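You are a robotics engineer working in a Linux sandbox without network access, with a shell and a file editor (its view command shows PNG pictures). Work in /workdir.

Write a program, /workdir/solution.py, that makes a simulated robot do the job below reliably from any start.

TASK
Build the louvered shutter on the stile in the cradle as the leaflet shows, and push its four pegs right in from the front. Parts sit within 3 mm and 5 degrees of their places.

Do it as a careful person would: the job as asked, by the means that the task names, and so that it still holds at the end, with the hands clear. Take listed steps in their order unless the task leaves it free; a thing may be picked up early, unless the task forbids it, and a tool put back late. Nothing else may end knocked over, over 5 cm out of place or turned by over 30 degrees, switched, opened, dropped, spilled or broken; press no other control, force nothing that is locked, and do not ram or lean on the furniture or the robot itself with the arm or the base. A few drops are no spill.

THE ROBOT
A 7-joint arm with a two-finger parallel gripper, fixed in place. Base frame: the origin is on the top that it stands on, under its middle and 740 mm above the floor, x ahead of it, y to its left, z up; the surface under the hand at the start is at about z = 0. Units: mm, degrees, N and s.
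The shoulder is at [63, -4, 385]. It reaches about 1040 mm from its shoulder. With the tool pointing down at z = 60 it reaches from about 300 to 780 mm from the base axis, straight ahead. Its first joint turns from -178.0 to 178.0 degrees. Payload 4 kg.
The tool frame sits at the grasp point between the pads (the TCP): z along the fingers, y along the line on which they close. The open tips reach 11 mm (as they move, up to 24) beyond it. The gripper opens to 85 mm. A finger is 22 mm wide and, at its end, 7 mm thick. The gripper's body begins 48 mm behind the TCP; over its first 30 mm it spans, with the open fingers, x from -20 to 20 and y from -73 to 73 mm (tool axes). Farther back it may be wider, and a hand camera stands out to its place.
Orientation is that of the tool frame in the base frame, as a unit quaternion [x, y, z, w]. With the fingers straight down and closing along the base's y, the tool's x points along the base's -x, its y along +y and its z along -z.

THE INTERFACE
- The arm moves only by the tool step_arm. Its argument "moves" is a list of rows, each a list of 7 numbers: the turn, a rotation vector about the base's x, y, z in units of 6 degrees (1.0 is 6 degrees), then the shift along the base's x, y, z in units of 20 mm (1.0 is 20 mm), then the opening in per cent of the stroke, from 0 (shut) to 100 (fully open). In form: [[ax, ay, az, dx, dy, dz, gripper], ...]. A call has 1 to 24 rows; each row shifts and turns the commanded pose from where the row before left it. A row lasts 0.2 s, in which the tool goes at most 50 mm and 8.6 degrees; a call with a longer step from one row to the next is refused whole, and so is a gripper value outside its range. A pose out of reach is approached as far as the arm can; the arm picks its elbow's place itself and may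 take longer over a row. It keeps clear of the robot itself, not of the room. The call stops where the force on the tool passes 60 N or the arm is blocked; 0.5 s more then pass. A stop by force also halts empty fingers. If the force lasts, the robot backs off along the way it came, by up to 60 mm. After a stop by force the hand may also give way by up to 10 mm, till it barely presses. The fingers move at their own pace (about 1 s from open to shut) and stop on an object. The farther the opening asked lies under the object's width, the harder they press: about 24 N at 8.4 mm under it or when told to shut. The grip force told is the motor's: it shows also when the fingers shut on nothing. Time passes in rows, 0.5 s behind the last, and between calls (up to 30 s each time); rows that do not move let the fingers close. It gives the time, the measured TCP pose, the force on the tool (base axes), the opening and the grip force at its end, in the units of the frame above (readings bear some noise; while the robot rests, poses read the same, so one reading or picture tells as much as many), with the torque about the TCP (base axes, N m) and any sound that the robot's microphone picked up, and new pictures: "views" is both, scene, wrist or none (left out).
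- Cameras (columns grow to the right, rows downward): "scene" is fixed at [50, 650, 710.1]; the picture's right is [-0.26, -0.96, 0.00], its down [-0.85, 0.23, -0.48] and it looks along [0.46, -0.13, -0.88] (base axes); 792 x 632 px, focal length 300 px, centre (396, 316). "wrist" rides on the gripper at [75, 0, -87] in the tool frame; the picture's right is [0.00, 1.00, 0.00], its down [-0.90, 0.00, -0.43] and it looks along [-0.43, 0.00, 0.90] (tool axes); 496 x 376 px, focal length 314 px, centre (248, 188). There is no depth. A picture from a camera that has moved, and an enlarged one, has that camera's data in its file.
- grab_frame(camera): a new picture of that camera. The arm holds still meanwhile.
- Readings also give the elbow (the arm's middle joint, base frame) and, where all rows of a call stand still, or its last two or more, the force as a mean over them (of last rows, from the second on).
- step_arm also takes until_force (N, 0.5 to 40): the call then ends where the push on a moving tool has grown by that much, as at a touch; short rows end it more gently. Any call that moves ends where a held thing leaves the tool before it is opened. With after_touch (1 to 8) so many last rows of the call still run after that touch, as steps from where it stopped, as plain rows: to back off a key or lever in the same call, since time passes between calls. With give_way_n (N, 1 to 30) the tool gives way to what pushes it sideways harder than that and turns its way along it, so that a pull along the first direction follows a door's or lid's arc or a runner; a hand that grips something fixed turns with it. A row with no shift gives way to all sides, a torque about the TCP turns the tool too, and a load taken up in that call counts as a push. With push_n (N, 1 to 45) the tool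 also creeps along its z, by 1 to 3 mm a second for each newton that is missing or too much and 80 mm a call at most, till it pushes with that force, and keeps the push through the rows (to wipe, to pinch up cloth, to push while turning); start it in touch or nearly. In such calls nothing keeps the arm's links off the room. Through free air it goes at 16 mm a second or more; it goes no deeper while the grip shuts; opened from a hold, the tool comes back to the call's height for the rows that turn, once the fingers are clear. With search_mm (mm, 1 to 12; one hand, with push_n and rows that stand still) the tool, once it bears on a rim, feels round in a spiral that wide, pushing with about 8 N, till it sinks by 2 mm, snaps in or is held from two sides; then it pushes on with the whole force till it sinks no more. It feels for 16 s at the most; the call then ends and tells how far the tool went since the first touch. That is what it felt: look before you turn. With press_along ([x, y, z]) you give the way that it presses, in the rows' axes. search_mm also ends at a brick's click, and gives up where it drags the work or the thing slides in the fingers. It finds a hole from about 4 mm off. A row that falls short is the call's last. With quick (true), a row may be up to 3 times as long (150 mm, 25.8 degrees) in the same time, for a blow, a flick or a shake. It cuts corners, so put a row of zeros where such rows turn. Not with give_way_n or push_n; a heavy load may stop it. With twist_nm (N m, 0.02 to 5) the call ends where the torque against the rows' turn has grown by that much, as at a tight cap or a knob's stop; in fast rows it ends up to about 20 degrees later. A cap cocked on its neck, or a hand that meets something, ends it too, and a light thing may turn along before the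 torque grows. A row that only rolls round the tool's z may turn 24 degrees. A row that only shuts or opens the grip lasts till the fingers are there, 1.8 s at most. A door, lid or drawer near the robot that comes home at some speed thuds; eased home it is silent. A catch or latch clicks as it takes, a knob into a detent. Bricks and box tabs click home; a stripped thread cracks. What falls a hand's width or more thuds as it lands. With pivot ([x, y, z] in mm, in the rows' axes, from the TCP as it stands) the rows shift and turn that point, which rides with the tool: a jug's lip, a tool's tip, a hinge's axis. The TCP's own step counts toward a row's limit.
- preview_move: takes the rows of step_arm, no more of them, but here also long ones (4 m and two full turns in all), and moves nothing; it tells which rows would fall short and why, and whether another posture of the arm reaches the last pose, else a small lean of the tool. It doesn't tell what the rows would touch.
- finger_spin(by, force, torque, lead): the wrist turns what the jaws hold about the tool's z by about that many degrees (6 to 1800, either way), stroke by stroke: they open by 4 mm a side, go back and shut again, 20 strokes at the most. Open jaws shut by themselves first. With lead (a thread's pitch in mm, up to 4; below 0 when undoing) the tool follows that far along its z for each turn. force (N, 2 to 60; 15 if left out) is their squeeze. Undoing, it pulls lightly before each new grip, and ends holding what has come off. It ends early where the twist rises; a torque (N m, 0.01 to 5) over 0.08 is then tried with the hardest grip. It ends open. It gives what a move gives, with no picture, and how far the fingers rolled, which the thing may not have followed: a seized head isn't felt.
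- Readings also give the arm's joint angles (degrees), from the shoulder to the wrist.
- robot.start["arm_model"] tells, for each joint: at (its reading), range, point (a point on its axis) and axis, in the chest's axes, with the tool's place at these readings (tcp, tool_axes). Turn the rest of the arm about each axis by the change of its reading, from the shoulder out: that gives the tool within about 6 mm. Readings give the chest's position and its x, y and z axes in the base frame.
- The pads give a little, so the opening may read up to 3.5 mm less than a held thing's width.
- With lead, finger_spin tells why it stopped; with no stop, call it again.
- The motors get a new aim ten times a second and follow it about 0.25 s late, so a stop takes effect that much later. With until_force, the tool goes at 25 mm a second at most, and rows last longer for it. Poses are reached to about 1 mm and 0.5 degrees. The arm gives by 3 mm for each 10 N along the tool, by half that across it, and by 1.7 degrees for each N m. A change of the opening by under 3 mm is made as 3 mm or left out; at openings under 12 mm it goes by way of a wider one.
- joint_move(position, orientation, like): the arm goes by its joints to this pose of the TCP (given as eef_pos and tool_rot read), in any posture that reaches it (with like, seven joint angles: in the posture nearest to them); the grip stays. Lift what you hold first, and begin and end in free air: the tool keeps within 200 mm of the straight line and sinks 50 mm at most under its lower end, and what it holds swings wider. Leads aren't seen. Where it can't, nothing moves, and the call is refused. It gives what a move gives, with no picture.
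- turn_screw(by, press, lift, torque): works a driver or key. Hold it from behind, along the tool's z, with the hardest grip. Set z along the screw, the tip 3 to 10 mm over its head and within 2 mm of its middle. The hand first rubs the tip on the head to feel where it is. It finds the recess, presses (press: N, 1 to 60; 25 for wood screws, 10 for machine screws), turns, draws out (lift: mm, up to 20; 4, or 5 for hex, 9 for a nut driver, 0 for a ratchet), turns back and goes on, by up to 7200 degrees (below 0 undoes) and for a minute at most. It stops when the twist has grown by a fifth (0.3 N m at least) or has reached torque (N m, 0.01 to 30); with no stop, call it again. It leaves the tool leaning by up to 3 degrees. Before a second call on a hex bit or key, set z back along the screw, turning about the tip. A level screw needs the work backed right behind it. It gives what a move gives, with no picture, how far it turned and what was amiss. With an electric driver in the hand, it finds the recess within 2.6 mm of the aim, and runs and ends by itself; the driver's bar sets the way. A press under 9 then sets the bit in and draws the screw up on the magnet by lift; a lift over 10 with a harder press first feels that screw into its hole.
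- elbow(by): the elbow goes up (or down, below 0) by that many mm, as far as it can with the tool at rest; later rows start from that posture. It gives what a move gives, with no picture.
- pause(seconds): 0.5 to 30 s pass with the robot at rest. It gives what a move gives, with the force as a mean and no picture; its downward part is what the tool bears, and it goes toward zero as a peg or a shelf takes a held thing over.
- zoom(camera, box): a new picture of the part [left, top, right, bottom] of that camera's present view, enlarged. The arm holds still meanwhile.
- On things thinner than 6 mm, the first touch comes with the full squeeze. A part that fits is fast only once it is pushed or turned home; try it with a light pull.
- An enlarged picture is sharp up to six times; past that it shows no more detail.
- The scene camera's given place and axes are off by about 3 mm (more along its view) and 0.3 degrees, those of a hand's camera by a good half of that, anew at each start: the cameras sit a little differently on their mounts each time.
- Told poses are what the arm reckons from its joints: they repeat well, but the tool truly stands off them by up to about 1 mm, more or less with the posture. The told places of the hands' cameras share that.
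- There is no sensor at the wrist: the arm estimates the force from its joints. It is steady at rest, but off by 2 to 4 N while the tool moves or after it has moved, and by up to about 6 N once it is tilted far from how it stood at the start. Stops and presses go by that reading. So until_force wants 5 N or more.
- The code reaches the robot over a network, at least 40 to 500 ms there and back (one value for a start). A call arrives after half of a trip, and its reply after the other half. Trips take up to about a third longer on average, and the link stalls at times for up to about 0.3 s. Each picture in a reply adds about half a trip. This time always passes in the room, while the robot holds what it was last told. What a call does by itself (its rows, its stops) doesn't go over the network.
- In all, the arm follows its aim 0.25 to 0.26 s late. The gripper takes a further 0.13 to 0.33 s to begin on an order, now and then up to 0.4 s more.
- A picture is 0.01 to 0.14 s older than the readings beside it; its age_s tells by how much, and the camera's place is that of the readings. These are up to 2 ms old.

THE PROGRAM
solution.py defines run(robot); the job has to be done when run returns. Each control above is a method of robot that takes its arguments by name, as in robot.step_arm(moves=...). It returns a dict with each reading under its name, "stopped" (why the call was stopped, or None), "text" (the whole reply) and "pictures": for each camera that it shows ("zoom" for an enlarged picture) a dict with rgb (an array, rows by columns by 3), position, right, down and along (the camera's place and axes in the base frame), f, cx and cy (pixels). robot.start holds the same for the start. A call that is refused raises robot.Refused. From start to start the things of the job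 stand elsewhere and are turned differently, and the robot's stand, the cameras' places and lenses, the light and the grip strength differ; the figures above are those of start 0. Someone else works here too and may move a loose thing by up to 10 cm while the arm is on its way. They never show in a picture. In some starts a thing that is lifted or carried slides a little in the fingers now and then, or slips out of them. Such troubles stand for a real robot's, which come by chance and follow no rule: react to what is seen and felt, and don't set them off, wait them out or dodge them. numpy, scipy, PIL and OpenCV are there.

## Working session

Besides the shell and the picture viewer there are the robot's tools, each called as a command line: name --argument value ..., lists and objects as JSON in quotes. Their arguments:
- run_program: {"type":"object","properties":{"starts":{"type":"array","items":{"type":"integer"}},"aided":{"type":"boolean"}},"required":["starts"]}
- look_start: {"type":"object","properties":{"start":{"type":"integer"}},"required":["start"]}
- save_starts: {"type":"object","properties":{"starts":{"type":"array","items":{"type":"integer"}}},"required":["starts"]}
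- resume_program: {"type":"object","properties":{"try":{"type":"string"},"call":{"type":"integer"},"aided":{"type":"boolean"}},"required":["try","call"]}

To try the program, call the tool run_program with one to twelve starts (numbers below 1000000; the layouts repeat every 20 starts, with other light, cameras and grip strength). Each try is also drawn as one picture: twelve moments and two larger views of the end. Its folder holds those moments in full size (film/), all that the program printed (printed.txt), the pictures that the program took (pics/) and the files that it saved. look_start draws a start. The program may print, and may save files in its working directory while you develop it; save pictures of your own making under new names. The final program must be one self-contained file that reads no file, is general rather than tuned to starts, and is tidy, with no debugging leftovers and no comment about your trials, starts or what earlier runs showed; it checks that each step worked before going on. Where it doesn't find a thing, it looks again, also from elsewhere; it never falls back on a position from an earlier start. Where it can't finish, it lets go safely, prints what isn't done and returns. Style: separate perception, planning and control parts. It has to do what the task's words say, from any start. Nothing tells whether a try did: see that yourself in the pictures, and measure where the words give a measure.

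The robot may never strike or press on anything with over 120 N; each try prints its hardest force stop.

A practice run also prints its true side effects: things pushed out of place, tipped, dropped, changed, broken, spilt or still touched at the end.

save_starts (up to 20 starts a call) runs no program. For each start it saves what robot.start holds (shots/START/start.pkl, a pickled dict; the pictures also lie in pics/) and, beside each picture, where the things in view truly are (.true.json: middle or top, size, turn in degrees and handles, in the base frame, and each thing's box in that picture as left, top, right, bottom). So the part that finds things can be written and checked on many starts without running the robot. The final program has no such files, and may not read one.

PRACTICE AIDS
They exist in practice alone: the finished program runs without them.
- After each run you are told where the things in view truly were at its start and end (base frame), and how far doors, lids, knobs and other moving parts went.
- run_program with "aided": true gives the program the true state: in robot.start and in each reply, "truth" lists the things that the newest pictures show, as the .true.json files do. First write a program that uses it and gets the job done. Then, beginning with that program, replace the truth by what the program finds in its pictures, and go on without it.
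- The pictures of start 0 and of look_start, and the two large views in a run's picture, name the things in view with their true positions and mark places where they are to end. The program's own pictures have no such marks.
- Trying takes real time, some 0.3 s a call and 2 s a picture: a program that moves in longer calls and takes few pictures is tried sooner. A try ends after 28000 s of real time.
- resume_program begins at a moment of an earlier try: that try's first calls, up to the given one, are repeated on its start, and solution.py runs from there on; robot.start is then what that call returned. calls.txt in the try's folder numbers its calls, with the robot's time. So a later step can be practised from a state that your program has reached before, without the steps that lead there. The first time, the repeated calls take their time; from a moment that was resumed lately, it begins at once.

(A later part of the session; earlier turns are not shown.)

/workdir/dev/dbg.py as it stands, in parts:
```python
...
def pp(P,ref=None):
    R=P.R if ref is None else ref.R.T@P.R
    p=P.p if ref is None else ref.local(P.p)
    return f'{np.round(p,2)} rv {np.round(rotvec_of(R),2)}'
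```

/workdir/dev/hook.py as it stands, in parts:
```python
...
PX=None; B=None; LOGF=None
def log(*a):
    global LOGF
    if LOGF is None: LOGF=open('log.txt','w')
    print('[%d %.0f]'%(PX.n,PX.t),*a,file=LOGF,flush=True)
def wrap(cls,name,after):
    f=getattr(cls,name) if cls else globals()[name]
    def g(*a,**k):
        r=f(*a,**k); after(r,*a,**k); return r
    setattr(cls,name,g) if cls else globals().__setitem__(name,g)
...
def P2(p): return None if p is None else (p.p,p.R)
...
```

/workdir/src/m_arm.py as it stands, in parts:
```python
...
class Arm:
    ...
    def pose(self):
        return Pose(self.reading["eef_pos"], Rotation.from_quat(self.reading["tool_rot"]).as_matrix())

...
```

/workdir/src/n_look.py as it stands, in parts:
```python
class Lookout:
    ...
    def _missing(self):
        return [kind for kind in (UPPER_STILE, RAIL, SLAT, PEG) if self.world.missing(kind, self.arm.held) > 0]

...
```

```bash
cd /workdir && cat src/r_job.py; cat dev/hook.py dev/build.sh dev/feas.py dev/env.py dev/ck.py; cat tmp/e.py
```

```text
# =============================================================================
# The job
# =============================================================================


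class Builder:
    """The steps of the leaflet."""

    def __init__(self, robot):
        self.world = World()
        planner = Planner(Kinematics(robot.start), self.world)
        self.arm, self.handling = Arm(robot, planner), Handling(planner)
        self.lookout = Lookout(self.arm)
        self.porter = Porter(self.arm, self.handling, self.lookout)

    def sight(self, part, spot, radius):
        """Sees the held part and a built one round a spot in one picture; returns the built one's pose."""
        arm, held = self.arm, self.arm.carried
        ends = held.kind.solid.corners().reshape(-1, 3)
        ends[:, 0] = np.maximum(ends[:, 0], -11)
        around = np.array([[1, 0, 0.8], [-1, 0, -0.8]]) @ self.world.stile.R.T
        view = arm.view(np.vstack([held.pose(ends), spot + radius * around]))
        return self.locate(part, view)

    def locate(self, part, view):
        """Finds the held part and a built one in a view; returns the built one's pose."""
        arm = self.arm
        if not self.porter.check_hold(view):
            raise Setback(f"the {arm.held.kind.name} has shifted in the fingers")
        fit = fit_placed([view], part, self.world.solid(part) + arm.carried.solid)
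        return fit.pose if fit.support > 0.4 else part.pose

    def stand_in_stile(self, aim_for, depth, shove=0.0):
        """Brings the held part over its hole from the front and lowers it by the hole's depth.

        `aim_for` gives the part's final pose for a pose of the lower stile. With a `shove`, the
        part first goes that much too far, which makes the slat behind it lean out of the way.
        """
        arm, stile = self.arm, self.world.stile
        aside = -22 * stile.y
        for attempt in range(3):
            seat = aim_for(stile)
            standoff = arm.holding_at(seat.shifted((depth + 10) * EZ + aside))
            arm.move(standoff) if attempt else arm.travel(standoff)
            seat = aim_for(self.sight(self.world.built[0], stile([stile.local(seat.p)[0], 0, 18]), 30))
            above = arm.holding_at(seat.shifted((depth + 10) * EZ))
            arm.move(above, above.shifted(-shove * seat.z), above, above.shifted(-6 * EZ), step=8)
            arm.move(arm.steered(arm.holding_at(seat.shifted((depth + 2) * EZ))))
            arm.feel(arm.steered(arm.holding_at(seat.shifted(-0.3 * EZ))), step=3)
            if arm.carried.pose.p[2] < seat.p[2] + min(4, depth - 4):
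                return
            arm.move(arm.holding_at(seat.shifted((depth + 10) * EZ)))
        raise Setback(f"the {arm.held.kind.name} does not go in")

    def let_go(self, seat):
        """Leaves the held part in its seat and backs away."""
        arm = self.arm
        self.world.built.append(Part(arm.release(RELEASE_SLACK).kind, seat))
        arm.move(arm.aim.shifted(-12 * arm.aim.z), arm.aim.shifted(-45 * arm.aim.z), step=12)

    def fetch_for(self, kind, grips, seats, lead_in):
        """Fetches a part in a grip that suits one of the seats, and returns that seat's index."""
        self.porter.fetch(kind, self.handling.usable(grips, seats, lead_in))
        grip_pose = self.arm.held.pose.inverse()
        return np.argmin([self.handling.seat_cost(grip_pose, kind.width + 6, seat, lead_in) for seat in seats])

    def set_rail(self, mortise):
        seats = rail_seats(self.world.stile, mortise)
        side = self.fetch_for(RAIL, RAIL_GRIPS, seats, 40 * EZ)
        self.stand_in_stile(lambda stile: rail_seats(stile, mortise)[side], 27)
        self.let_go(seats[side])

    def set_slat(self, slot):
        arm, seat = self.arm, slat_seat(self.world.stile, slot)
        self.porter.fetch(SLAT, [self.handling.slat_grip(slot)])

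        def aim_for(stile):
            return self.handling.slat_release(stile, slot, arm.held.pose.inverse())[1]

        depth = SLOT_DEPTH - (aim_for(self.world.stile).p[2] - seat.p[2])
        self.stand_in_stile(aim_for, depth, 17.0 if slot and arm.grip is not SLAT_GRIPS[0] else 0.0)
        self.let_go(seat)

    def sight_rails(self, seat):
        """Takes the held upper stile past both rails; returns its seat as the hand camera sees it."""
        arm, stile, shifts = self.arm, self.world.stile, []
        for rail in self.world.built[1:3]:
            tool = arm.holding_at(seat.shifted(42 * EZ - 50 * stile.y))
            camera = tool @ arm.camera
            seen = camera.p + camera.z * (seat.p[2] - camera.p[2]) / camera.z[2]
            tool = tool.shifted(((rail.pose.p - seen) @ stile.x) * stile.x)
            arm.move(tool, step=45) if shifts else arm.travel(tool)
            shifts.append((self.locate(rail, arm.view()).p - rail.pose.p) * [1, 1, 0])
        twist = np.degrees((shifts[1] - shifts[0]) @ stile.y / np.ptp(MORTISE_X))
        return seat.shifted(np.mean(shifts, axis=0)).turned(twist * EZ)

    def comb(self, seat, side, beyond):
        """Sweeps the slats' tops from one side to upright and beyond, with the flank of the held upper stile."""
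        arm, stile = self.arm, self.world.stile
        away = side * stile.R @ heading(SLOT_ANGLE + 90)
        touch = arm.holding_at(seat.shifted(4.5 * EZ + side * COMB_OFFSET * stile.y))
        beside = touch.shifted(13 * away)
        arm.move(arm.aim.shifted((beside.p[2] + 36 - arm.aim.p[2]) * EZ), beside.shifted(36 * EZ), beside)
        arm.move(arm.steered(touch.shifted(-beyond * away)), step=1.2)
        arm.move(beside, beside.shifted(36 * EZ), step=12)

    def lower_stile(self, seat, height):
        """Lowers the held upper stile from a height toward its seat; returns how far above that it stops."""
        arm = self.arm
        above = arm.holding_at(seat.shifted(height * EZ))
        arm.move(arm.aim.shifted(max(0, above.p[2] - arm.aim.p[2]) * EZ), above.shifted(2 * EZ), step=12)
        arm.move(arm.steered(above))
        arm.feel(arm.steered(arm.holding_at(seat.shifted(-2 * EZ))), step=3)
        return arm.carried.pose.p[2] - seat.p[2]

    def fit_stile_on(self, seat):
        """Feels along for the tenons, then across for the slats. True if the held upper stile goes home."""
        arm, stile = self.arm, self.world.stile
        for shift in (0, 3, -3, 6, -6, 9, -9):
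            left = self.lower_stile(seat.shifted(shift * stile.x), 32)
            if left < 20:
                arm.held.pose = arm.held.pose.shifted(-shift * stile.x @ arm.pose.R)
                break
        for shift in (1.5, -1.5):
            if 4.5 < left < 20:
                left = self.lower_stile(seat.shifted(shift * stile.R @ heading(SLOT_ANGLE + 90)), 16)
        if left > 4.5:
            arm.move(arm.holding_at(seat.shifted(40 * EZ)), step=6)
        return left <= 4.5

    def set_upper_stile(self):
        seats = stile_seats(self.world.stile)
        seat = seats[self.fetch_for(UPPER_STILE, STILE_GRIPS, seats, 45 * EZ)]
        for side in (-1, 1, -1, 1):
            seen = self.sight_rails(seat)
            self.comb(seen, side, 7.5)
            self.comb(seen, -side, 0.0)
            if self.fit_stile_on(seen):
                return self.let_go(seats[0])
        raise Setback("the upper stile does not go on")

    def slide_peg_in(self, stile, mortise):
        """Slides the held peg into a hole of a stile, as far as it goes with a light push.

        The shutter's top sways back under that push, which lifts the upper holes a little.
        """
        arm, seat = self.arm, peg_seat(stile, mortise)
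        rise, least = (1.5, -9.0) if stile.kind is UPPER_STILE else (0.0, -6.0)
        for attempt, offset in enumerate(([0, 0, 0], [0, 0, 0.8], [0, 0.8, 0], [0, -0.8, 0], [0, 0, -0.8])):
            standoff = arm.holding_at(seat.shifted(-52 * seat.x))
            arm.move(standoff) if attempt else arm.travel(standoff)
            seen = self.sight(stile, seat(PEG.half[0] * EX), 25)
            seat = peg_seat(Part(stile.kind, seen), mortise)
            aim = seat @ Pose(offset)
            arm.move(arm.holding_at(aim.shifted(-35 * seat.x)), step=8)
            home = arm.steered(arm.holding_at(aim))
            arm.move(home.shifted(-31 * seat.x + 0.3 * rise * EZ))
            arm.feel(home.shifted(-17 * seat.x + rise * EZ), step=2.5, force=14)
            arm.feel(home.shifted(0.5 * rise * EZ), step=2.5, force=14)
            if seat.local(arm.carried.pose.p)[0] > least:
                return seat
            arm.move(home.shifted(-35 * seat.x), step=8)
        raise Setback("the peg does not go in")

    def poke_peg(self, seat):
        """Pushes a lower peg with the shut fingertips; returns how far it still stands out."""
        arm = self.arm
        touch = self.handling.poke(seat)
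        arm.travel(touch.shifted(-20 * seat.x), 0)
        arm.move(arm.aim)
        stands_out = arm.feel(arm.steered(touch.shifted(5 * seat.x)), step=3, force=14) - 5
        arm.move(touch.shifted(-20 * seat.x))
        return stands_out

    def pinch_peg(self, stile, mortise):
        """Pinches an upper peg and its stile together; returns how far the peg still stands out."""
        arm = self.arm
        tool = self.handling.pinch(stile, mortise)
        arm.travel(tool.shifted(45 * EZ), arm.STROKE)
        if arm.feel(tool) > 3:
            raise Setback("something is in the way of the fingers at the peg")
        width = arm.set_opening(0)
        arm.set_opening(arm.STROKE)
        arm.move(tool.shifted(45 * EZ))
        return width - UPPER_STILE.width - PEG_HEAD

    def set_peg(self, kind, mortise):
        stile = next(part for part in self.world.built if part.kind is kind)
        seat = peg_seat(stile, mortise)
        self.fetch_for(PEG, PEG_GRIPS, [seat.shifted(-3 * seat.x)], -50 * seat.x)
        seat = self.slide_peg_in(stile, mortise)
        self.let_go(seat)
        for _ in range(3):
            stands_out = self.pinch_peg(stile, mortise) if kind is UPPER_STILE else self.poke_peg(seat)
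            if -4 < stands_out < 1:
                return
        raise Setback(f"the peg stands out by {stands_out:.0f} mm")

    def steps(self):
        """The job as a list of named steps."""
        return ([("finding the parts", self.lookout.first_survey)]
                + [(f"rail {i + 1}", functools.partial(self.set_rail, i)) for i in range(2)]
                + [(f"slat {i + 1}", functools.partial(self.set_slat, i)) for i in range(10)]
                + [("upper stile", self.set_upper_stile)]
                + [(f"peg {i + 1}", functools.partial(self.set_peg, *hole))
                   for i, hole in enumerate(itertools.product((LOWER_STILE, UPPER_STILE), range(2)))])

    def recover(self):
        """Gets the hand clear and looks at the table anew."""
        arm = self.arm
        arm.move(arm.aim.shifted(50 * EZ))
        self.lookout.survey()

    def attempt(self, name, step):
        for attempt in range(7):
            try:
                if attempt and self.world.built:
                    self.recover()
                step()
                return True
            except Setback as setback:
                print(f"{name}: {setback}")
        return False


def run(robot):
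    builder = Builder(robot)
    steps = builder.steps()
    for index, (name, step) in enumerate(steps):
        if not builder.attempt(name, step):
            print("Not done:", ", ".join(name for name, _ in steps[index:]))
            return
# ---- development hooks: logging, checkpoints
import traceback
KINDS={k.name:k for k in (UPPER_STILE,RAIL,SLAT,PEG,LOWER_STILE)}
class Proxy:
    def __init__(s,r,n=0): s.r=r; s.start=r.start; s.n=n; s.t=r.start['time']; s.last=None; s.Refused=r.Refused
    def __getattr__(s,name):
        f=getattr(s.r,name)
        def g(**k):
            s.n+=1
            try: out=f(**k)
            except s.r.Refused as e: log('REFUSED',name,str(e)[:200]); raise
            if name=='joint_move' and (VERB or np.abs(np.array(out['joint angles'])-k['like']).max()>12): log('jm',np.round(k['like']),np.round(out['joint angles']))
            pass; s.t=out.get('time',s.t) or s.t; s.last=out
            if name=='elbow': log('ELBOW',k,out['joint angles'],out['eef_pos'])
            if name in('grab_frame','zoom'): s.lastpic=s.n
            if out.get('stopped'): log('STOP',out['stopped'][:150],'F',out.get('ft_force'))
            for line in out.get('text','').split('\n'):
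                if 'sound' in line.lower() or 'heard' in line.lower(): log('SOUND',line[:200])
            return out
        return g
PX=None; B=None; LOGF=None
def log(*a):
    global LOGF
    if LOGF is None: LOGF=open('log.txt','w')
    print('[%d %.0f]'%(PX.n,PX.t),*a,file=LOGF,flush=True)
def wrap(cls,name,after):
    f=getattr(cls,name) if cls else globals()[name]
    def g(*a,**k):
        r=f(*a,**k); after(r,*a,**k); return r
    setattr(cls,name,g) if cls else globals().__setitem__(name,g)
def logfit(tag):
    def after(fit,views,*a,**k):
        if len(views)>3 and tag=='lying': return
        guess={'lying':lambda:a[1],'held':lambda:a[1]@a[0].pose,'built':lambda:a[0].pose}[tag]()
        kind=a[0] if tag=='lying' else a[0].kind
        log('fit',tag,kind.name,pp(fit.pose,guess),'sup %.2f n %d'%(fit.support,fit.count))
        try: Image.fromarray(fit_image(fit)).save('f%03d_%s_%s.jpg'%(PX.n,tag,kind.name.split()[0]),quality=88)
        except Exception as e: log('draw',e)
    return after
if 'NOHOOK' not in globals():
    wrap(None,'fit_lying',logfit('lying')); wrap(None,'fit_held',logfit('held')); wrap(None,'fit_placed',logfit('built'))
    wrap(Arm,'feel',lambda r,s,goal,*a,**k: log('feel',round(r,1),'err',(s.pose.p-goal.p).round(1),'F',s.force,'T',s.reading['wrist_torque']))
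    wrap(Arm,'travel',lambda r,s,goal,*a,**k: log('travel',goal.p.round(),'err',(s.pose.p-goal.p).round(1),'q',s.joints.round().astype(int)) if np.linalg.norm(s.pose.p-goal.p)>1.5 or VERB else None)
    wrap(Arm,'set_opening',lambda r,s,o: log('opening',round(o,1),'->',r,'grip',s.reading['grip_force']))
VERB=False
def P2(p): return None if p is None else (p.p,p.R)
def dump(b,name):
    w,a=b.world,b.arm
    parts=lambda L:[(p.kind.name,P2(p.pose)) for p in L]
    d=dict(n=PX.n,fix={k:(v.centres,v.halves,v.axes) for k,v in w.fixtures.items()},loose=parts(w.loose),built=parts(w.built),stile=P2(w.stile),outline=w.table_outline,
      aim=P2(a.aim),opening=a.opening,mount=P2(a.mount),held=parts([a.held]) if a.held else None,hw=a.held_width,grip=a.grip and (P2(a.grip.pose),P2(a.grip.closed),a.grip.width,a.grip.opening),table=b.lookout.table,
      start={k:v for k,v in START.items() if k!='pictures'}|{'pictures':{'wrist':START['pictures']['wrist']}})
    pickle.dump(d,open('ck_%s.pkl'%name.replace(' ',''),'wb'))
def restore(robot,path):
    global START
    d=pickle.load(open(path,'rb')); now=robot.start; START=robot.start=d['start']; robot.n=d['n']
    b=Builder(robot); w,a=b.world,b.arm; parts=lambda L:[Part(KINDS[n],Pose(*p)) for n,p in L]
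    w.fixtures={k:Solid(*v) for k,v in d['fix'].items() if k!='table'}; w.loose=parts(d['loose']); w.built=parts(d['built']); w.stile=Pose(*d['stile']); w.table_outline=d['outline']
    a.aim=Pose(*d['aim']); a.opening=d['opening']; a.mount=Pose(*d['mount']); a.held=parts(d['held'])[0] if d['held'] else None; a.held_width=d['hw']; b.lookout.table=d['table']
    a.reading=now if 'eef_pos' in now and 'joint angles' in now else robot.pause(seconds=0.5)
    return b
RESUME=None; UNTIL=None; AFTER=None
_print=print
def print(*a,**k):
    _print(*a,**k)
    if 'file' not in k and PX is not None: log('PRINT',*a)
def run(robot):
    global PX,B,START
    PX=robot=Proxy(robot); START=robot.start
    B=builder=restore(robot,RESUME[0]) if RESUME else Builder(robot)
    steps=builder.steps(); names=[n for n,_ in steps]
    try:
        for name,step in steps[names.index(RESUME[1]) if RESUME else 0:names.index(UNTIL) if UNTIL else None]:
            log('=====',name)
            if builder.world.stile is not None: dump(builder,name)
            if not builder.attempt(name,step): print('FAILED at',name); break
        else:
            dump(builder,'end')
            if AFTER: AFTER(builder)
    except Exception: print(traceback.format_exc())
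    print('calls',PX.n,'time',PX.t)
#!/bin/bash
# usage: build.sh final | build.sh 'python lines'
cd /workdir
if [ "$1" = final ]; then cat src/*.py > solution.py; else (cat src/*.py dev/dbg.py dev/hook.py; echo "$1"; shift; for f in "$@"; do cat $f; done) > solution.py; fi
python3 -c "exec(compile(open('/workdir/solution.py').read(),'solution.py','exec'))"
exec(open('/workdir/dev/env.py').read())
def setup(s):
    st,lf,P=layout(s); w=World(); w.stile=st; w.loose=P; w.built=[Part(LOWER_STILE,st)]
    w.fixtures['cradle']=CRADLE.at(st); w.fixtures['leaflet']=LEAFLET.at(lf); w.mark_table()
    pl=Planner(Kinematics(start(s)),w); return w,pl,Handling(pl)
def gd(g): return 'p%s z%s'%(np.round(g.pose.p).astype(int),np.round(g.pose.z,1))
def do(w,h,kind,grips,seats,lead,label):
    t0=time.time()
    G=h.usable(grips,seats,lead) if lead is not None else grips
    if not G: print('  ',label,'NO USABLE GRIP'); return
    P=h.picks(w.all_of(kind),G) if kind is not SLAT else []
    msg=''
    if not P or P[0].cost>4:
        try:
            first,rest=h.transfer(w.all_of(kind),G)
        except Setback as e: print('  ',label,'FAIL',e); return
        msg='via %s c%.1f rest %s'%(gd(first.grip),first.cost,pp(rest,w.stile))
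        first.part.pose=rest; P=h.picks([first.part],G)
    p=P[0]; w.loose.remove(p.part)
    cs=[h.seat_cost(p.grip.pose,p.grip.opening,x,lead if lead is not None else EZ*30) for x in seats]
    w.built.append(Part(kind,seats[int(np.argmin(cs))]))
    if kind is not SLAT or p.cost>2.5 or first.cost>2.5 or min(cs)>2.5: print('  ',label,gd(p.grip),'c%.1f'%p.cost,'seat',np.round(cs,1),msg,'t%.1f'%(time.time()-t0))
if __name__=='__main__':
  for s in map(int,sys.argv[1:]):
    w,pl,h=setup(s); st=w.stile; print(s,pp(st))
    for m in (0,1): do(w,h,RAIL,RAIL_GRIPS,rail_seats(st,m),EZ*45,'rail%d'%m)
    for i in range(10): do(w,h,SLAT,[h.slat_grip(i)],[slat_seat(st,i)],None,'slat%d'%i)
    do(w,h,UPPER_STILE,STILE_GRIPS,stile_seats(st),EZ*45,'stile')
    for up in (0,1):
        for m in (0,1): do(w,h,PEG,PEG_GRIPS,[peg_seat(stile_seats(st)[0] if up else st,m,up).shifted(-st.y*10)],-st.y*35,'peg%d%d'%(up,m))
import glob,sys,time
for f in sorted(glob.glob('/workdir/src/*.py'))+['/workdir/dev/dbg.py']: exec(compile(open(f).read(),f,'exec'))
import json
def truth(s):
    out={}
    for f in sorted(glob.glob(f'/workdir/shots/{s}/pics/*.true.json')):
        T=json.load(open(f))
        for t in (T if isinstance(T,list) else T['things']): out[(t['name'],tuple(t['centre']))]=t
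    return list(out.values())
def start(s): return pickle.load(open(f'/workdir/shots/{s}/start.pkl','rb'))
def load_pic(path):
    d=json.load(open(path[:-4]+'.json')); d={k:(np.array(v) if isinstance(v,list) else v) for k,v in d.items()}
    d['rgb']=np.array(Image.open(path).convert('RGB')); return d
CAM=Pose([75,0,-87],np.column_stack([EY,[-cos(25.5),0,-sin(25.5)],[-sin(25.5),0,cos(25.5)]]))
def wview(path,opening=85,mount=Pose()):
    d=load_pic(path); told=View(d).told
    return View(d,mount,hand_solid(opening).at(told@CAM.inverse()))
def survey(s):
    d=sorted(glob.glob(f'/workdir/runs/01[345]_start{s}'))[-1]
    mp,mR,sp,sR,T=pickle.load(open(d+'/log.pkl','rb')); m=Pose(mp,mR)
    return [wview(f,mount=m) for f in sorted(glob.glob(d+'/pics/*wrist.png'))[1:]],Pose(sp,sR),T+[t for t in truth(s) if 'slat' in t['name']]
KINDS={k.name:k for k in (UPPER_STILE,RAIL,SLAT,PEG,LOWER_STILE)}
def layout(s):
    d=pickle.load(open('/workdir/tmp/layouts.pkl','rb'))[s]
    return Pose(*d['st']),Pose(*d['lf']),[Part(KINDS[n],Pose(p,R)) for n,p,R in d['parts']]
exec(open('/workdir/dev/env.py').read())
def load_ck(path):
    d=pickle.load(open(path,'rb')); w=World(); parts=lambda L:[Part(KINDS[n],Pose(*p)) for n,p in L]
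    w.fixtures={k:Solid(*v) for k,v in d['fix'].items() if k!='table'}; w.loose=parts(d['loose']); w.built=parts(d['built']); w.stile=Pose(*d['stile']); w.table_outline=d['outline']
    pl=Planner(Kinematics(d['start']),w)
    return d,w,pl,Handling(pl)
__name__='x'; exec(open('/workdir/dev/feas.py').read())
for s in (12,16):
    w,pl,h=setup(s); K=pl.kinematics
    for kind,G in ((RAIL,RAIL_GRIPS),(PEG,PEG_GRIPS)):
        if kind is PEG: w.loose=w.all_of(PEG)
        for p in w.all_of(kind):
            t=time.time(); plan=h.transfer([p],G)
            if plan is None or plan[0].cost>3:
                d=h.drag(p); print(s,kind.name,p.pose.p,plan and plan[0].cost,d and (d[0].p,d[0].z,d[1]),time.time()-t)
w,pl,h=setup(0)
for p in w.all_of(RAIL)[:1]+w.all_of(UPPER_STILE)+w.all_of(SLAT)[:1]:
  P=p.pose
  for k in (1,2,3):
    if k in p.kind.alike: continue
    t=time.time(); p.pose=on_table(p.kind,P@quarter_turns(k)) if p.kind is not SLAT else on_table(SLAT,Pose([400,-250,0])@quarter_turns(k)); r=h.turn_over(p); print(p.kind.name,p.side,r and (r[0].cost,r[1].p,r[1].z,(r[1]@r[0].grip.closed).z),time.time()-t)
  p.pose=P
w.loose=[p for p in w.loose if p.kind is not SLAT]
for y in (-60,-75,-90,-137,-153,-170,-216):
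    p=Part(SLAT,w.stile@Pose([-50,y,-33])); w.loose.append(p); t=time.time(); plan=h.transfer([p],SLAT_GRIPS[:1]); d=h.drag(p)
    print(y,plan and plan[0].cost,d and (d[0].z,w.stile.R.T@d[1][1]),time.time()-t); w.loose.remove(p)
```

```bash
cd /workdir && python3 - <<'E'
import re
s=open('dev/hook.py').read()
s=s.replace("'sup %.2f n %d'%(fit.support,fit.count))","'sup %.2f end %.2f n %d'%(fit.support,fit.end_support,fit.count))")
s=s.replace("parts=lambda L:[(p.kind.name,P2(p.pose)) for p in L]","parts=lambda L:[(p.kind.name,P2(p.pose)) for p in L]\n    strays=[p.stray for p in w.loose]")
s=s.replace("d=dict(n=PX.n,","d=dict(n=PX.n,strays=strays,")
s=s.replace("    a.reading=now if","    for p,f in zip(w.loose,d.get('strays',[])): p.stray=f\n    a.reading=now if")
s=s.replace("VERB=False","""    wrap(None,'find_stray',lambda r,views,kind,table,spot,*a: log('stray',kind.name,spot.round(),len(views),r and (pp(r.pose),r.pose.x.round(2),r.pose.z.round(2))))
    wrap(Lookout,'survey',lambda r,s: log('survey',[(p.kind.name,p.pose.p.round().tolist()) for p in s.world.loose if p.stray],'missing',[k.name for k in s._missing()]))
    wrap(Builder,'poke_peg',lambda r,s,*a: log('poke',round(r,1)))
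    wrap(Builder,'pinch_peg',lambda r,s,*a: log('pinch',round(r,1)))
    wrap(Builder,'lower_stile',lambda r,s,*a: log('lower_stile',round(r,1)))
    wrap(Handling,'drag',lambda r,s,p: log('dragplan',p.kind.name,r and (r[0].p.round(),r[0].z.round(2),np.round(r[1]))))
    wrap(Handling,'turn_over',lambda r,s,p: log('turnplan',p.kind.name,p.side,r and pp(r[1])))
VERB=False""")
open('dev/hook.py','w').write(s)
E
cat dev/dbg.py; dev/build.sh '' && echo ok
```

```text
import pickle, os, time
from PIL import Image
np.set_printoptions(precision=2, suppress=True, linewidth=170)
def fit_image(fit, scale=1):
    ims=[]
    for m,c in zip(fit.matches, getattr(fit,'close',[None]*19)):
        im=cv2.resize(m.view.rgb.astype(np.uint8),None,fx=scale,fy=scale,interpolation=cv2.INTER_CUBIC)
        if len(m.found):
            px=m.view.project(fit.pose(m.outline.points))
            for i,(p,f) in enumerate(zip(px,m.found)):
                ok=c is None or c[i]
                cv2.circle(im,tuple(np.round((f*scale-0.5)*16).astype(int)),16,(0,255,0) if ok else (255,0,0),-1,cv2.LINE_AA,4)
                if not ok: cv2.circle(im,tuple(np.round((p*scale-0.5)*16).astype(int)),12,(0,0,255),-1,cv2.LINE_AA,4)
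        ims.append(im)
    return np.hstack(ims)
def draw_fit(fit, name, scale=1): Image.fromarray(fit_image(fit,scale)).save(name+'.png')
def show(v,name): Image.fromarray(v.rgb.astype(np.uint8)).save(name+'.png')
def pp(P,ref=None):
    R=P.R if ref is None else ref.R.T@P.R
    p=P.p if ref is None else ref.local(P.p)
    return f'{np.round(p,2)} rv {np.round(rotvec_of(R),2)}'
ok
```

run_program --starts '[0,1,2,3]'

```text
start 0: the program ran to its end; ended at 1583 s after 615 calls; force stops 0; side effects: shutter slat8 is still touched; picture: runs/024_start0/film.png
truly, at the start (base frame, mm): upper shutter stile middle [213.0, -181.0, 18.0], turned -170.0 degrees; tenoned shutter rail middle [408.0, 538.0, 15.0], turned 112.0 degrees; tenoned shutter rail middle [399.0, 676.0, 15.0], turned 77.0 degrees; louver slat middle [396.0, -91.0, 15.0], turned 93.0 degrees; louver slat middle [429.0, -23.0, 15.0], turned 88.0 degrees; louver slat middle [418.0, 30.0, 15.0], turned 90.0 degrees; louver slat middle [420.0, 95.0, 15.0], turned 90.0 degrees; louver slat middle [396.0, 146.0, 15.0], turned 90.0 degrees; louver slat middle [399.0, 209.0, 15.0], turned 86.0 degrees; louver slat middle [410.0, 265.0, 15.0], turned 88.0 degrees; louver slat middle [405.0, 337.0, 15.0], turned 93.0 degrees; louver slat middle [418.0, 390.0, 15.0], turned 92.0 degrees; louver slat middle [418.0, 450.0, 15.0], turned 89.0 degrees; square walnut peg middle [277.0, 477.0, 8.0], turned -82.0 degrees; square walnut peg middle [253.0, 550.0, 8.0], turned 103.0 degrees; square walnut peg middle [236.0, 638.0, 8.0], turned 85.0 degrees
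truly, at the end (base frame, mm): upper shutter stile middle [213.0, -181.0, 18.0], turned -170.0 degrees; tenoned shutter rail middle [265.0, 39.0, 116.0], turned 90.0 degrees; tenoned shutter rail middle [264.0, 382.0, 116.0], turned -90.0 degrees; louver slat middle [263.0, 78.0, 116.0], turned -55.0 degrees; louver slat middle [265.0, 109.0, 116.0], turned -55.0 degrees; louver slat middle [265.0, 138.0, 116.0], turned -55.0 degrees; louver slat middle [265.0, 167.0, 116.0], turned -55.0 degrees; louver slat middle [268.0, 198.0, 116.0], turned -55.0 degrees; louver slat middle [268.0, 227.0, 116.0], turned -55.0 degrees; louver slat middle [265.0, 254.0, 116.0], turned 125.0 degrees; louver slat middle [262.0, 281.0, 116.0], turned 125.0 degrees; louver slat middle [226.0, -75.0, 294.0], turned 143.0 degrees; louver slat middle [418.0, 450.0, 15.0], turned 89.0 degrees; square walnut peg middle [277.0, 477.0, 8.0], turned -82.0 degrees; square walnut peg middle [253.0, 550.0, 8.0], turned 103.0 degrees; square walnut peg middle [236.0, 638.0, 8.0], turned 85.0 degrees
slat 9: the slat does not go in
slat 9: no place to lay the slat down
slat 9: no place to lay the slat down
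slat 9: no place to lay the slat down
slat 9: no place to lay the slat down
slat 9: no place to lay the slat down
slat 9: no place to lay the slat down
FAILED at slat 9
calls 615 time 1582.0

start 1: the program ran to its end; ended at 1746 s after 740 calls; force stops 0; side effects: none; picture: runs/024_start1/film.png
truly, at the start (base frame, mm): upper shutter stile middle [10.0, -273.0, 18.0], turned 128.0 degrees; tenoned shutter rail middle [694.0, 165.0, 15.0], turned 40.0 degrees; tenoned shutter rail middle [751.0, 241.0, 15.0], turned 53.0 degrees; louver slat middle [227.0, -310.0, 15.0], turned 45.0 degrees; louver slat middle [269.0, -239.0, 15.0], turned 46.0 degrees; louver slat middle [317.0, -204.0, 15.0], turned 45.0 degrees; louver slat middle [340.0, -150.0, 15.0], turned 45.0 degrees; louver slat middle [411.0, -132.0, 15.0], turned 43.0 degrees; louver slat middle [448.0, -83.0, 15.0], turned 45.0 degrees; louver slat middle [479.0, -32.0, 15.0], turned 46.0 degrees; louver slat middle [540.0, -2.0, 15.0], turned 42.0 degrees; louver slat middle [572.0, 47.0, 15.0], turned 42.0 degrees; louver slat middle [641.0, 107.0, 15.0], turned 51.0 degrees; square walnut peg middle [548.0, 203.0, 8.0], turned -145.0 degrees; square walnut peg middle [547.0, 300.0, 8.0], turned 25.0 degrees; square walnut peg middle [605.0, 267.0, 8.0], turned 39.0 degrees
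truly, at the end (base frame, mm): upper shutter stile middle [10.0, -273.0, 18.0], turned 128.0 degrees; tenoned shutter rail middle [457.0, 153.0, 116.0], turned 45.0 degrees; tenoned shutter rail middle [214.0, -90.0, 116.0], turned 45.0 degrees; louver slat middle [247.0, -62.0, 116.0], turned -100.0 degrees; louver slat middle [264.0, -40.0, 116.0], turned -100.0 degrees; louver slat middle [281.0, -19.0, 116.0], turned -100.0 degrees; louver slat middle [301.0, 1.0, 116.0], turned -100.0 degrees; louver slat middle [322.0, 22.0, 116.0], turned -100.0 degrees; louver slat middle [346.0, 42.0, 116.0], turned -100.0 degrees; louver slat middle [229.0, -220.0, 14.0], turned 64.0 degrees; louver slat middle [365.0, 63.0, 116.0], turned -100.0 degrees; louver slat middle [383.0, 84.0, 116.0], turned -100.0 degrees; louver slat middle [404.0, 104.0, 116.0], turned -100.0 degrees; square walnut peg middle [548.0, 203.0, 8.0], turned -145.0 degrees; square walnut peg middle [547.0, 300.0, 8.0], turned 25.0 degrees; square walnut peg middle [605.0, 267.0, 8.0], turned 39.0 degrees
slat 10: the slat does not go in
slat 10: no place to lay the slat down
slat 10: the slat can't be gripped as planned
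slat 10: the slat can't be gripped as planned
slat 10: the slat can't be gripped as planned
slat 10: the slat can't be gripped as planned
slat 10: the slat is not where it was
FAILED at slat 10
calls 740 time 1745.3

start 2: the program ran to its end; ended at 2073 s after 782 calls; force stops 1, the hardest at 60 N; side effects: none; picture: runs/024_start2/film.png
truly, at the start (base frame, mm): upper shutter stile middle [245.0, -168.0, 18.0], turned -174.0 degrees; tenoned shutter rail middle [474.0, 578.0, 15.0], turned 86.0 degrees; tenoned shutter rail middle [436.0, 670.0, 15.0], turned 91.0 degrees; louver slat middle [400.0, -74.0, 12.0], turned 100.0 degrees; louver slat middle [470.0, -7.0, 15.0], turned 89.0 degrees; louver slat middle [489.0, 86.0, 15.0], turned 91.0 degrees; louver slat middle [470.0, 144.0, 15.0], turned 89.0 degrees; louver slat middle [478.0, 201.0, 15.0], turned 90.0 degrees; louver slat middle [478.0, 262.0, 15.0], turned 96.0 degrees; louver slat middle [483.0, 328.0, 15.0], turned 89.0 degrees; louver slat middle [475.0, 384.0, 15.0], turned 87.0 degrees; louver slat middle [484.0, 446.0, 15.0], turned 88.0 degrees; louver slat middle [475.0, 514.0, 15.0], turned 88.0 degrees; square walnut peg middle [270.0, 517.0, 8.0], turned 134.0 degrees; square walnut peg middle [357.0, 519.0, 8.0], turned 71.0 degrees; square walnut peg middle [234.0, 576.0, 8.0], turned 66.0 degrees
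truly, at the end (base frame, mm): upper shutter stile middle [248.0, -175.0, 18.0], turned -172.0 degrees; tenoned shutter rail middle [315.0, 432.0, 116.0], turned 90.0 degrees; tenoned shutter rail middle [315.0, 89.0, 116.0], turned 90.0 degrees; louver slat middle [315.0, 159.0, 116.0], turned -55.0 degrees; louver slat middle [315.0, 129.0, 116.0], turned -55.0 degrees; louver slat middle [312.0, 185.0, 116.0], turned -55.0 degrees; louver slat middle [312.0, 214.0, 116.0], turned -55.0 degrees; louver slat middle [315.0, 245.0, 116.0], turned -55.0 degrees; louver slat middle [315.0, 275.0, 116.0], turned -55.0 degrees; louver slat middle [317.0, 305.0, 116.0], turned -55.0 degrees; louver slat middle [195.0, -107.0, 3.0], turned 109.0 degrees; louver slat middle [484.0, 446.0, 15.0], turned 88.0 degrees; louver slat middle [475.0, 514.0, 15.0], turned 88.0 degrees; square walnut peg middle [357.0, 519.0, 8.0], turned 71.0 degrees; square walnut peg middle [234.0, 576.0, 8.0], turned 66.0 degrees; square walnut peg middle [240.0, 656.0, 8.0], turned 110.0 degrees
slat 3: the slat slipped out of the fingers
slat 8: the slat slipped out of the fingers
slat 8: the slat slipped out of the fingers
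slat 8: no clear route
slat 8: the slat lies badly
slat 8: no clear route
slat 8: no clear route
slat 8: no clear route
FAILED at slat 8
calls 782 time 2072.0

start 3: the program ran to its end; ended at 903 s after 292 calls; force stops 0; side effects: none; picture: runs/024_start3/film.png
truly, at the start (base frame, mm): upper shutter stile middle [178.0, -327.0, 18.0], turned 125.0 degrees; tenoned shutter rail middle [766.0, 123.0, 15.0], turned 53.0 degrees; tenoned shutter rail middle [856.0, 204.0, 15.0], turned 37.0 degrees; louver slat middle [323.0, -341.0, 15.0], turned 40.0 degrees; louver slat middle [331.0, -231.0, 12.0], turned 39.0 degrees; louver slat middle [435.0, -255.0, 15.0], turned 44.0 degrees; louver slat middle [466.0, -182.0, 15.0], turned 46.0 degrees; louver slat middle [508.0, -154.0, 15.0], turned 44.0 degrees; louver slat middle [536.0, -110.0, 15.0], turned 45.0 degrees; louver slat middle [593.0, -77.0, 15.0], turned 37.0 degrees; louver slat middle [637.0, -24.0, 15.0], turned 49.0 degrees; louver slat middle [690.0, 7.0, 15.0], turned 48.0 degrees; louver slat middle [706.0, 68.0, 15.0], turned 43.0 degrees; square walnut peg middle [635.0, 197.0, 8.0], turned 51.0 degrees; square walnut peg middle [580.0, 289.0, 8.0], turned 87.0 degrees; square walnut peg middle [649.0, 326.0, 8.0], turned 45.0 degrees
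truly, at the end (base frame, mm): upper shutter stile middle [178.0, -327.0, 18.0], turned 125.0 degrees; tenoned shutter rail middle [320.0, -125.0, 116.0], turned 45.0 degrees; tenoned shutter rail middle [860.0, 208.0, 15.0], turned 52.0 degrees; louver slat middle [323.0, -341.0, 15.0], turned 40.0 degrees; louver slat middle [331.0, -231.0, 12.0], turned 39.0 degrees; louver slat middle [435.0, -255.0, 15.0], turned 44.0 degrees; louver slat middle [466.0, -182.0, 15.0], turned 46.0 degrees; louver slat middle [508.0, -154.0, 15.0], turned 44.0 degrees; louver slat middle [536.0, -110.0, 15.0], turned 45.0 degrees; louver slat middle [593.0, -77.0, 15.0], turned 37.0 degrees; louver slat middle [637.0, -24.0, 15.0], turned 49.0 degrees; louver slat middle [690.0, 7.0, 15.0], turned 48.0 degrees; louver slat middle [706.0, 68.0, 15.0], turned 43.0 degrees; square walnut peg middle [635.0, 197.0, 8.0], turned 51.0 degrees; square walnut peg middle [580.0, 289.0, 8.0], turned 87.0 degrees; square walnut peg middle [649.0, 326.0, 8.0], turned 45.0 degrees
rail 2: the rail slipped out of the fingers
rail 2: no rail is to be seen
rail 2: no rail is to be seen
rail 2: no rail is to be seen
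rail 2: no rail is to be seen
rail 2: no rail is to be seen
rail 2: no rail is to be seen
FAILED at rail 2
calls 292 time 902.0
```

```bash
cd /workdir/runs/024_start0 && ls | head -100 | tr '\n' ' '; grep -n "=====" log.txt | tr '\n' ' '; sed -n '/===== slat 8/,$p' log.txt | cut -c1-220 | head -90
```

```text
calls.txt ck_rail1.pkl ck_rail2.pkl ck_slat1.pkl ck_slat2.pkl ck_slat3.pkl ck_slat4.pkl ck_slat5.pkl ck_slat6.pkl ck_slat7.pkl ck_slat8.pkl ck_slat9.pkl f022_lying_rail.jpg f031_built_lower.jpg f031_held_rail.jpg f040_lying_rail.jpg f049_held_rail.jpg f057_lying_rail.jpg f065_built_lower.jpg f065_held_rail.jpg f073_lying_slat.jpg f078_built_upper.jpg f078_held_slat.jpg f087_lying_slat.jpg f093_built_lower.jpg f093_held_slat.jpg f101_lying_slat.jpg f106_built_upper.jpg f106_held_slat.jpg f114_lying_slat.jpg f120_built_lower.jpg f120_held_slat.jpg f128_lying_slat.jpg f133_built_upper.jpg f133_held_slat.jpg f141_lying_slat.jpg f148_built_lower.jpg f148_held_slat.jpg f156_lying_slat.jpg f161_built_upper.jpg f161_held_slat.jpg f169_lying_slat.jpg f176_built_lower.jpg f176_held_slat.jpg f184_lying_slat.jpg f189_built_upper.jpg f189_held_slat.jpg f197_lying_slat.jpg f204_built_lower.jpg f204_held_slat.jpg f212_lying_slat.jpg f218_built_upper.jpg f218_held_slat.jpg f226_lying_slat.jpg f233_built_lower.jpg f233_held_slat.jpg f241_lying_slat.jpg f250_built_upper.jpg f250_held_slat.jpg f258_lying_slat.jpg f266_built_lower.jpg f266_held_slat.jpg f274_lying_slat.jpg f281_built_upper.jpg f281_held_slat.jpg f289_lying_slat.jpg f297_built_lower.jpg f297_held_slat.jpg f305_lying_slat.jpg f312_built_upper.jpg f312_held_slat.jpg f320_lying_slat.jpg f328_built_lower.jpg f328_held_slat.jpg f334_built_lower.jpg f334_held_slat.jpg f341_built_lower.jpg f341_held_slat.jpg film film.png log.txt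 pics printed.txt solution.py 1:[0 0] ===== finding the parts 3:[18 57] ===== rail 1 11:[36 114] ===== rail 2 26:[70 190] ===== slat 1 41:[98 257] ===== slat 2 56:[125 321] ===== slat 3 71:[153 385] ===== slat 4 86:[181 451] ===== slat 5 101:[209 516] ===== slat 6 116:[238 584] ===== slat 7 131:[271 657] ===== slat 8 146:[302 725] ===== slat 9 [271 657] ===== slat 8
[274 663] fit lying slat [-0.41  0.04 -0.  ] rv [ 0.    0.   -0.02] sup 1.00 end 1.00 n 75
[275 666] feel 0.9 err [0.5 0.3 0.3] F [-1.7 -0.4  1.5] T [0.04, -0.29, -0.01]
[276 668] opening 0 -> 32.0 grip 24.2
[281 682] fit held slat [2.08 0.7  1.32] rv [-0.06 -0.09 -0.18] sup 1.00 end 1.00 n 51
[281 682] fit built upper stile [ 0.88  0.59 -0.61] rv [ 0.    0.   -0.07] sup 0.98 end 1.00 n 88
[283 686] feel 0.6 err [0.5 0.  0.4] F [-0.6 -0.1  2.7] T [0.15, -0.06, -0.02]
[284 687] opening 40.0 -> 40.8 grip 0.1
[289 697] fit lying slat [-1.16 -0.15  0.  ] rv [ 0.  0. -0.] sup 1.00 end 1.00 n 123
[290 700] feel -0.1 err [-0.5  0.6 -0.8] F [-1.7 -1.9 -0.5] T [0.4, -0.16, -0.24]
[291 702] opening 0 -> 32.0 grip 23.4
[297 716] fit held slat [ 0.68  0.04 -0.17] rv [-0.11 -0.21 -0.68] sup 1.00 end 1.00 n 70
[297 716] fit built lower stile [ 0.93 -0.84  0.81] rv [ 0.   -0.    0.16] sup 0.94 end 1.00 n 72
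[300 722] feel 0.2 err [-0.3 -0.1  0. ] F [-0.2 -1.   2.3] T [0.1, -0.27, -0.06]
[301 724] opening 37.0 -> 36.8 grip 0.0
[302 725] ===== slat 9
[305 731] fit lying slat [ 1.26 -0.14  0.  ] rv [ 0.    0.   -0.07] sup 1.00 end 1.00 n 123
[306 734] feel -0.4 err [ 0.9  0.  -0.3] F [-0.2  1.1  0.7] T [-0.11, 0.02, 0.15]
[307 736] opening 0 -> 32.0 grip 23.4
[312 745] fit held slat [-2.07  0.85  0.66] rv [0.11 0.06 0.02] sup 0.98 end 1.00 n 40
[312 745] fit built upper stile [ 0.    0.8  -0.02] rv [ 0.    0.   -0.05] sup 1.00 end 1.00 n 26
[314 749] feel -0.2 err [-0.1 -0.1  0.2] F [ 1.5 -1.5  1. ] T [0.02, 0.31, -0.02]
[315 750] opening 40.0 -> 40.8 grip 0.1
[320 766] fit lying slat [-1.    0.03  0.  ] rv [0. 0. 0.] sup 0.98 end 0.93 n 120
[321 769] feel -0.2 err [-0.4  0.8 -0.1] F [ 0.4 -1.2  0.9] T [0.14, -0.12, 0.11]
[322 771] opening 0 -> 32.0 grip 24.2
[328 786] fit held slat [ 0.82  0.29 -0.72] rv [ 0.06 -0.12 -0.72] sup 1.00 end 1.00 n 72
[328 786] fit built lower stile [ 0.95 -0.48  0.95] rv [ 0.   -0.    0.17] sup 0.97 end 1.00 n 68
[331 792] STOP stopped in row 4: the force on the tool changed by as much as was asked; the commanded pose now lies on the row's line, as far along as the tool got F [1.9, 0.3, 2.0]
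[331 792] feel 12.3 err [-0.5  0.4 13. ] F [1.9 0.3 2. ] T [-0.19, 0.28, 0.05]
[334 795] fit held slat [-0.48 -0.06  2.34] rv [-0.02 -1.56  0.03] sup 1.00 end 1.00 n 72
[334 795] fit built lower stile [ 1.11 -0.79  0.91] rv [ 0.   -0.    0.16] sup 1.00 end 1.00 n 68
[337 801] STOP stopped in row 4: the force on the tool changed by as much as was asked; the commanded pose now lies on the row's line, as far along as the tool got F [-1.6, 0.7, 2.6]
[338 803] STOP stopped in row 3: the force on the tool changed by as much as was asked; the commanded pose now lies on the row's line, as far along as the tool got F [0.8, 0.2, 3.2]
[338 803] feel 9.4 err [-0.3  0.3  8.6] F [0.8 0.2 3.2] T [-0.06, -0.06, -0.02]
[341 805] fit held slat [ 0.   -0.03  0.53] rv [-0.09 -0.69  0.08] sup 1.00 end 1.00 n 71
[341 805] fit built lower stile [ 0.9  -0.69  0.84] rv [ 0.   -0.    0.13] sup 1.00 end 1.00 n 70
[344 812] STOP stopped in row 4: the force on the tool changed by as much as was asked; the commanded pose now lies on the row's line, as far along as the tool got F [-0.6, 0.0, 1.3]
[345 813] STOP stopped in row 4: the force on the tool changed by as much as was asked; the commanded pose now lies on the row's line, as far along as the tool got F [0.1, 2.2, 1.5]
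[345 813] feel 9.5 err [0.7 0.3 9.9] F [0.1 2.2 1.5] T [-0.31, -0.12, 0.22]
[346 814] PRINT slat 9: the slat does not go in
[350 821] REFUSED joint_move it found no way there; nothing moved
[359 836] REFUSED joint_move it found no way there; nothing moved
[387 917] stray upper stile [ 212. -181.   18.] 3 None
[396 947] stray upper stile [ 140. -189.   45.] 3 None
[396 947] survey [] missing ['upper stile']
[396 947] PRINT slat 9: no place to lay the slat down
[398 953] jm [ -8.   1.  -0.  97.  10.  94. -71.] [ 14.  -0.  22.  97.  10.  94. -70.]
[399 958] REFUSED joint_move it found no way there; nothing moved
[408 974] REFUSED joint_move it found no way there; nothing moved
[436 1058] stray upper stile [ 211. -182.   18.] 3 None
[445 1087] stray upper stile [ 140. -189.   45.] 3 None
[445 1087] survey [] missing ['upper stile']
[445 1087] PRINT slat 9: no place to lay the slat down
[447 1093] jm [ -8.   1.  -0.  97.  10.  94. -70.] [ 14.  -0.  22.  97.  10.  94. -70.]
[448 1098] REFUSED joint_move it found no way there; nothing moved
[457 1114] REFUSED joint_move it found no way there; nothing moved
[485 1196] stray upper stile [ 211. -181.   18.] 3 None
[493 1224] stray upper stile [ 143. -189.   45.] 3 None
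[493 1224] survey [] missing ['upper stile']
[493 1224] PRINT slat 9: no place to lay the slat down
[495 1230] jm [ -8.   1.   0.  97.  10.  94. -70.] [ 13.  -0.  21.  97.  10.  94. -70.]
[496 1235] REFUSED joint_move it found no way there; nothing moved
[531 1335] stray upper stile [ 211. -182.   18.] 3 None
[531 1335] survey [] missing ['upper stile']
[531 1335] PRINT slat 9: no place to lay the slat down
[533 1340] jm [ -1.   1.   0.  97.  12.  93. -70.] [ 12.   0.  14.  98.  12.  93. -70.]
[534 1345] REFUSED joint_move it found no way there; nothing moved
[569 1442] stray upper stile [ 211. -182.   18.] 3 None
[569 1442] survey [] missing ['upper stile']
[569 1442] PRINT slat 9: no place to lay the slat down
[571 1448] jm [ -1.   1.   0.  98.  12.  93. -70.] [ 13.   0.  14.  98.  12.  93. -70.]
[572 1454] REFUSED joint_move it found no way there; nothing moved
[607 1553] stray upper stile [ 211. -182.   18.] 3 None
[615 1582] stray upper stile [ 140. -189.   45.] 3 None
[615 1582] survey [] missing ['upper stile']
[615 1582] PRINT slat 9: no place to lay the slat down
[615 1582] PRINT FAILED at slat 9
[615 1582] PRINT calls 615 time 1582.0
```

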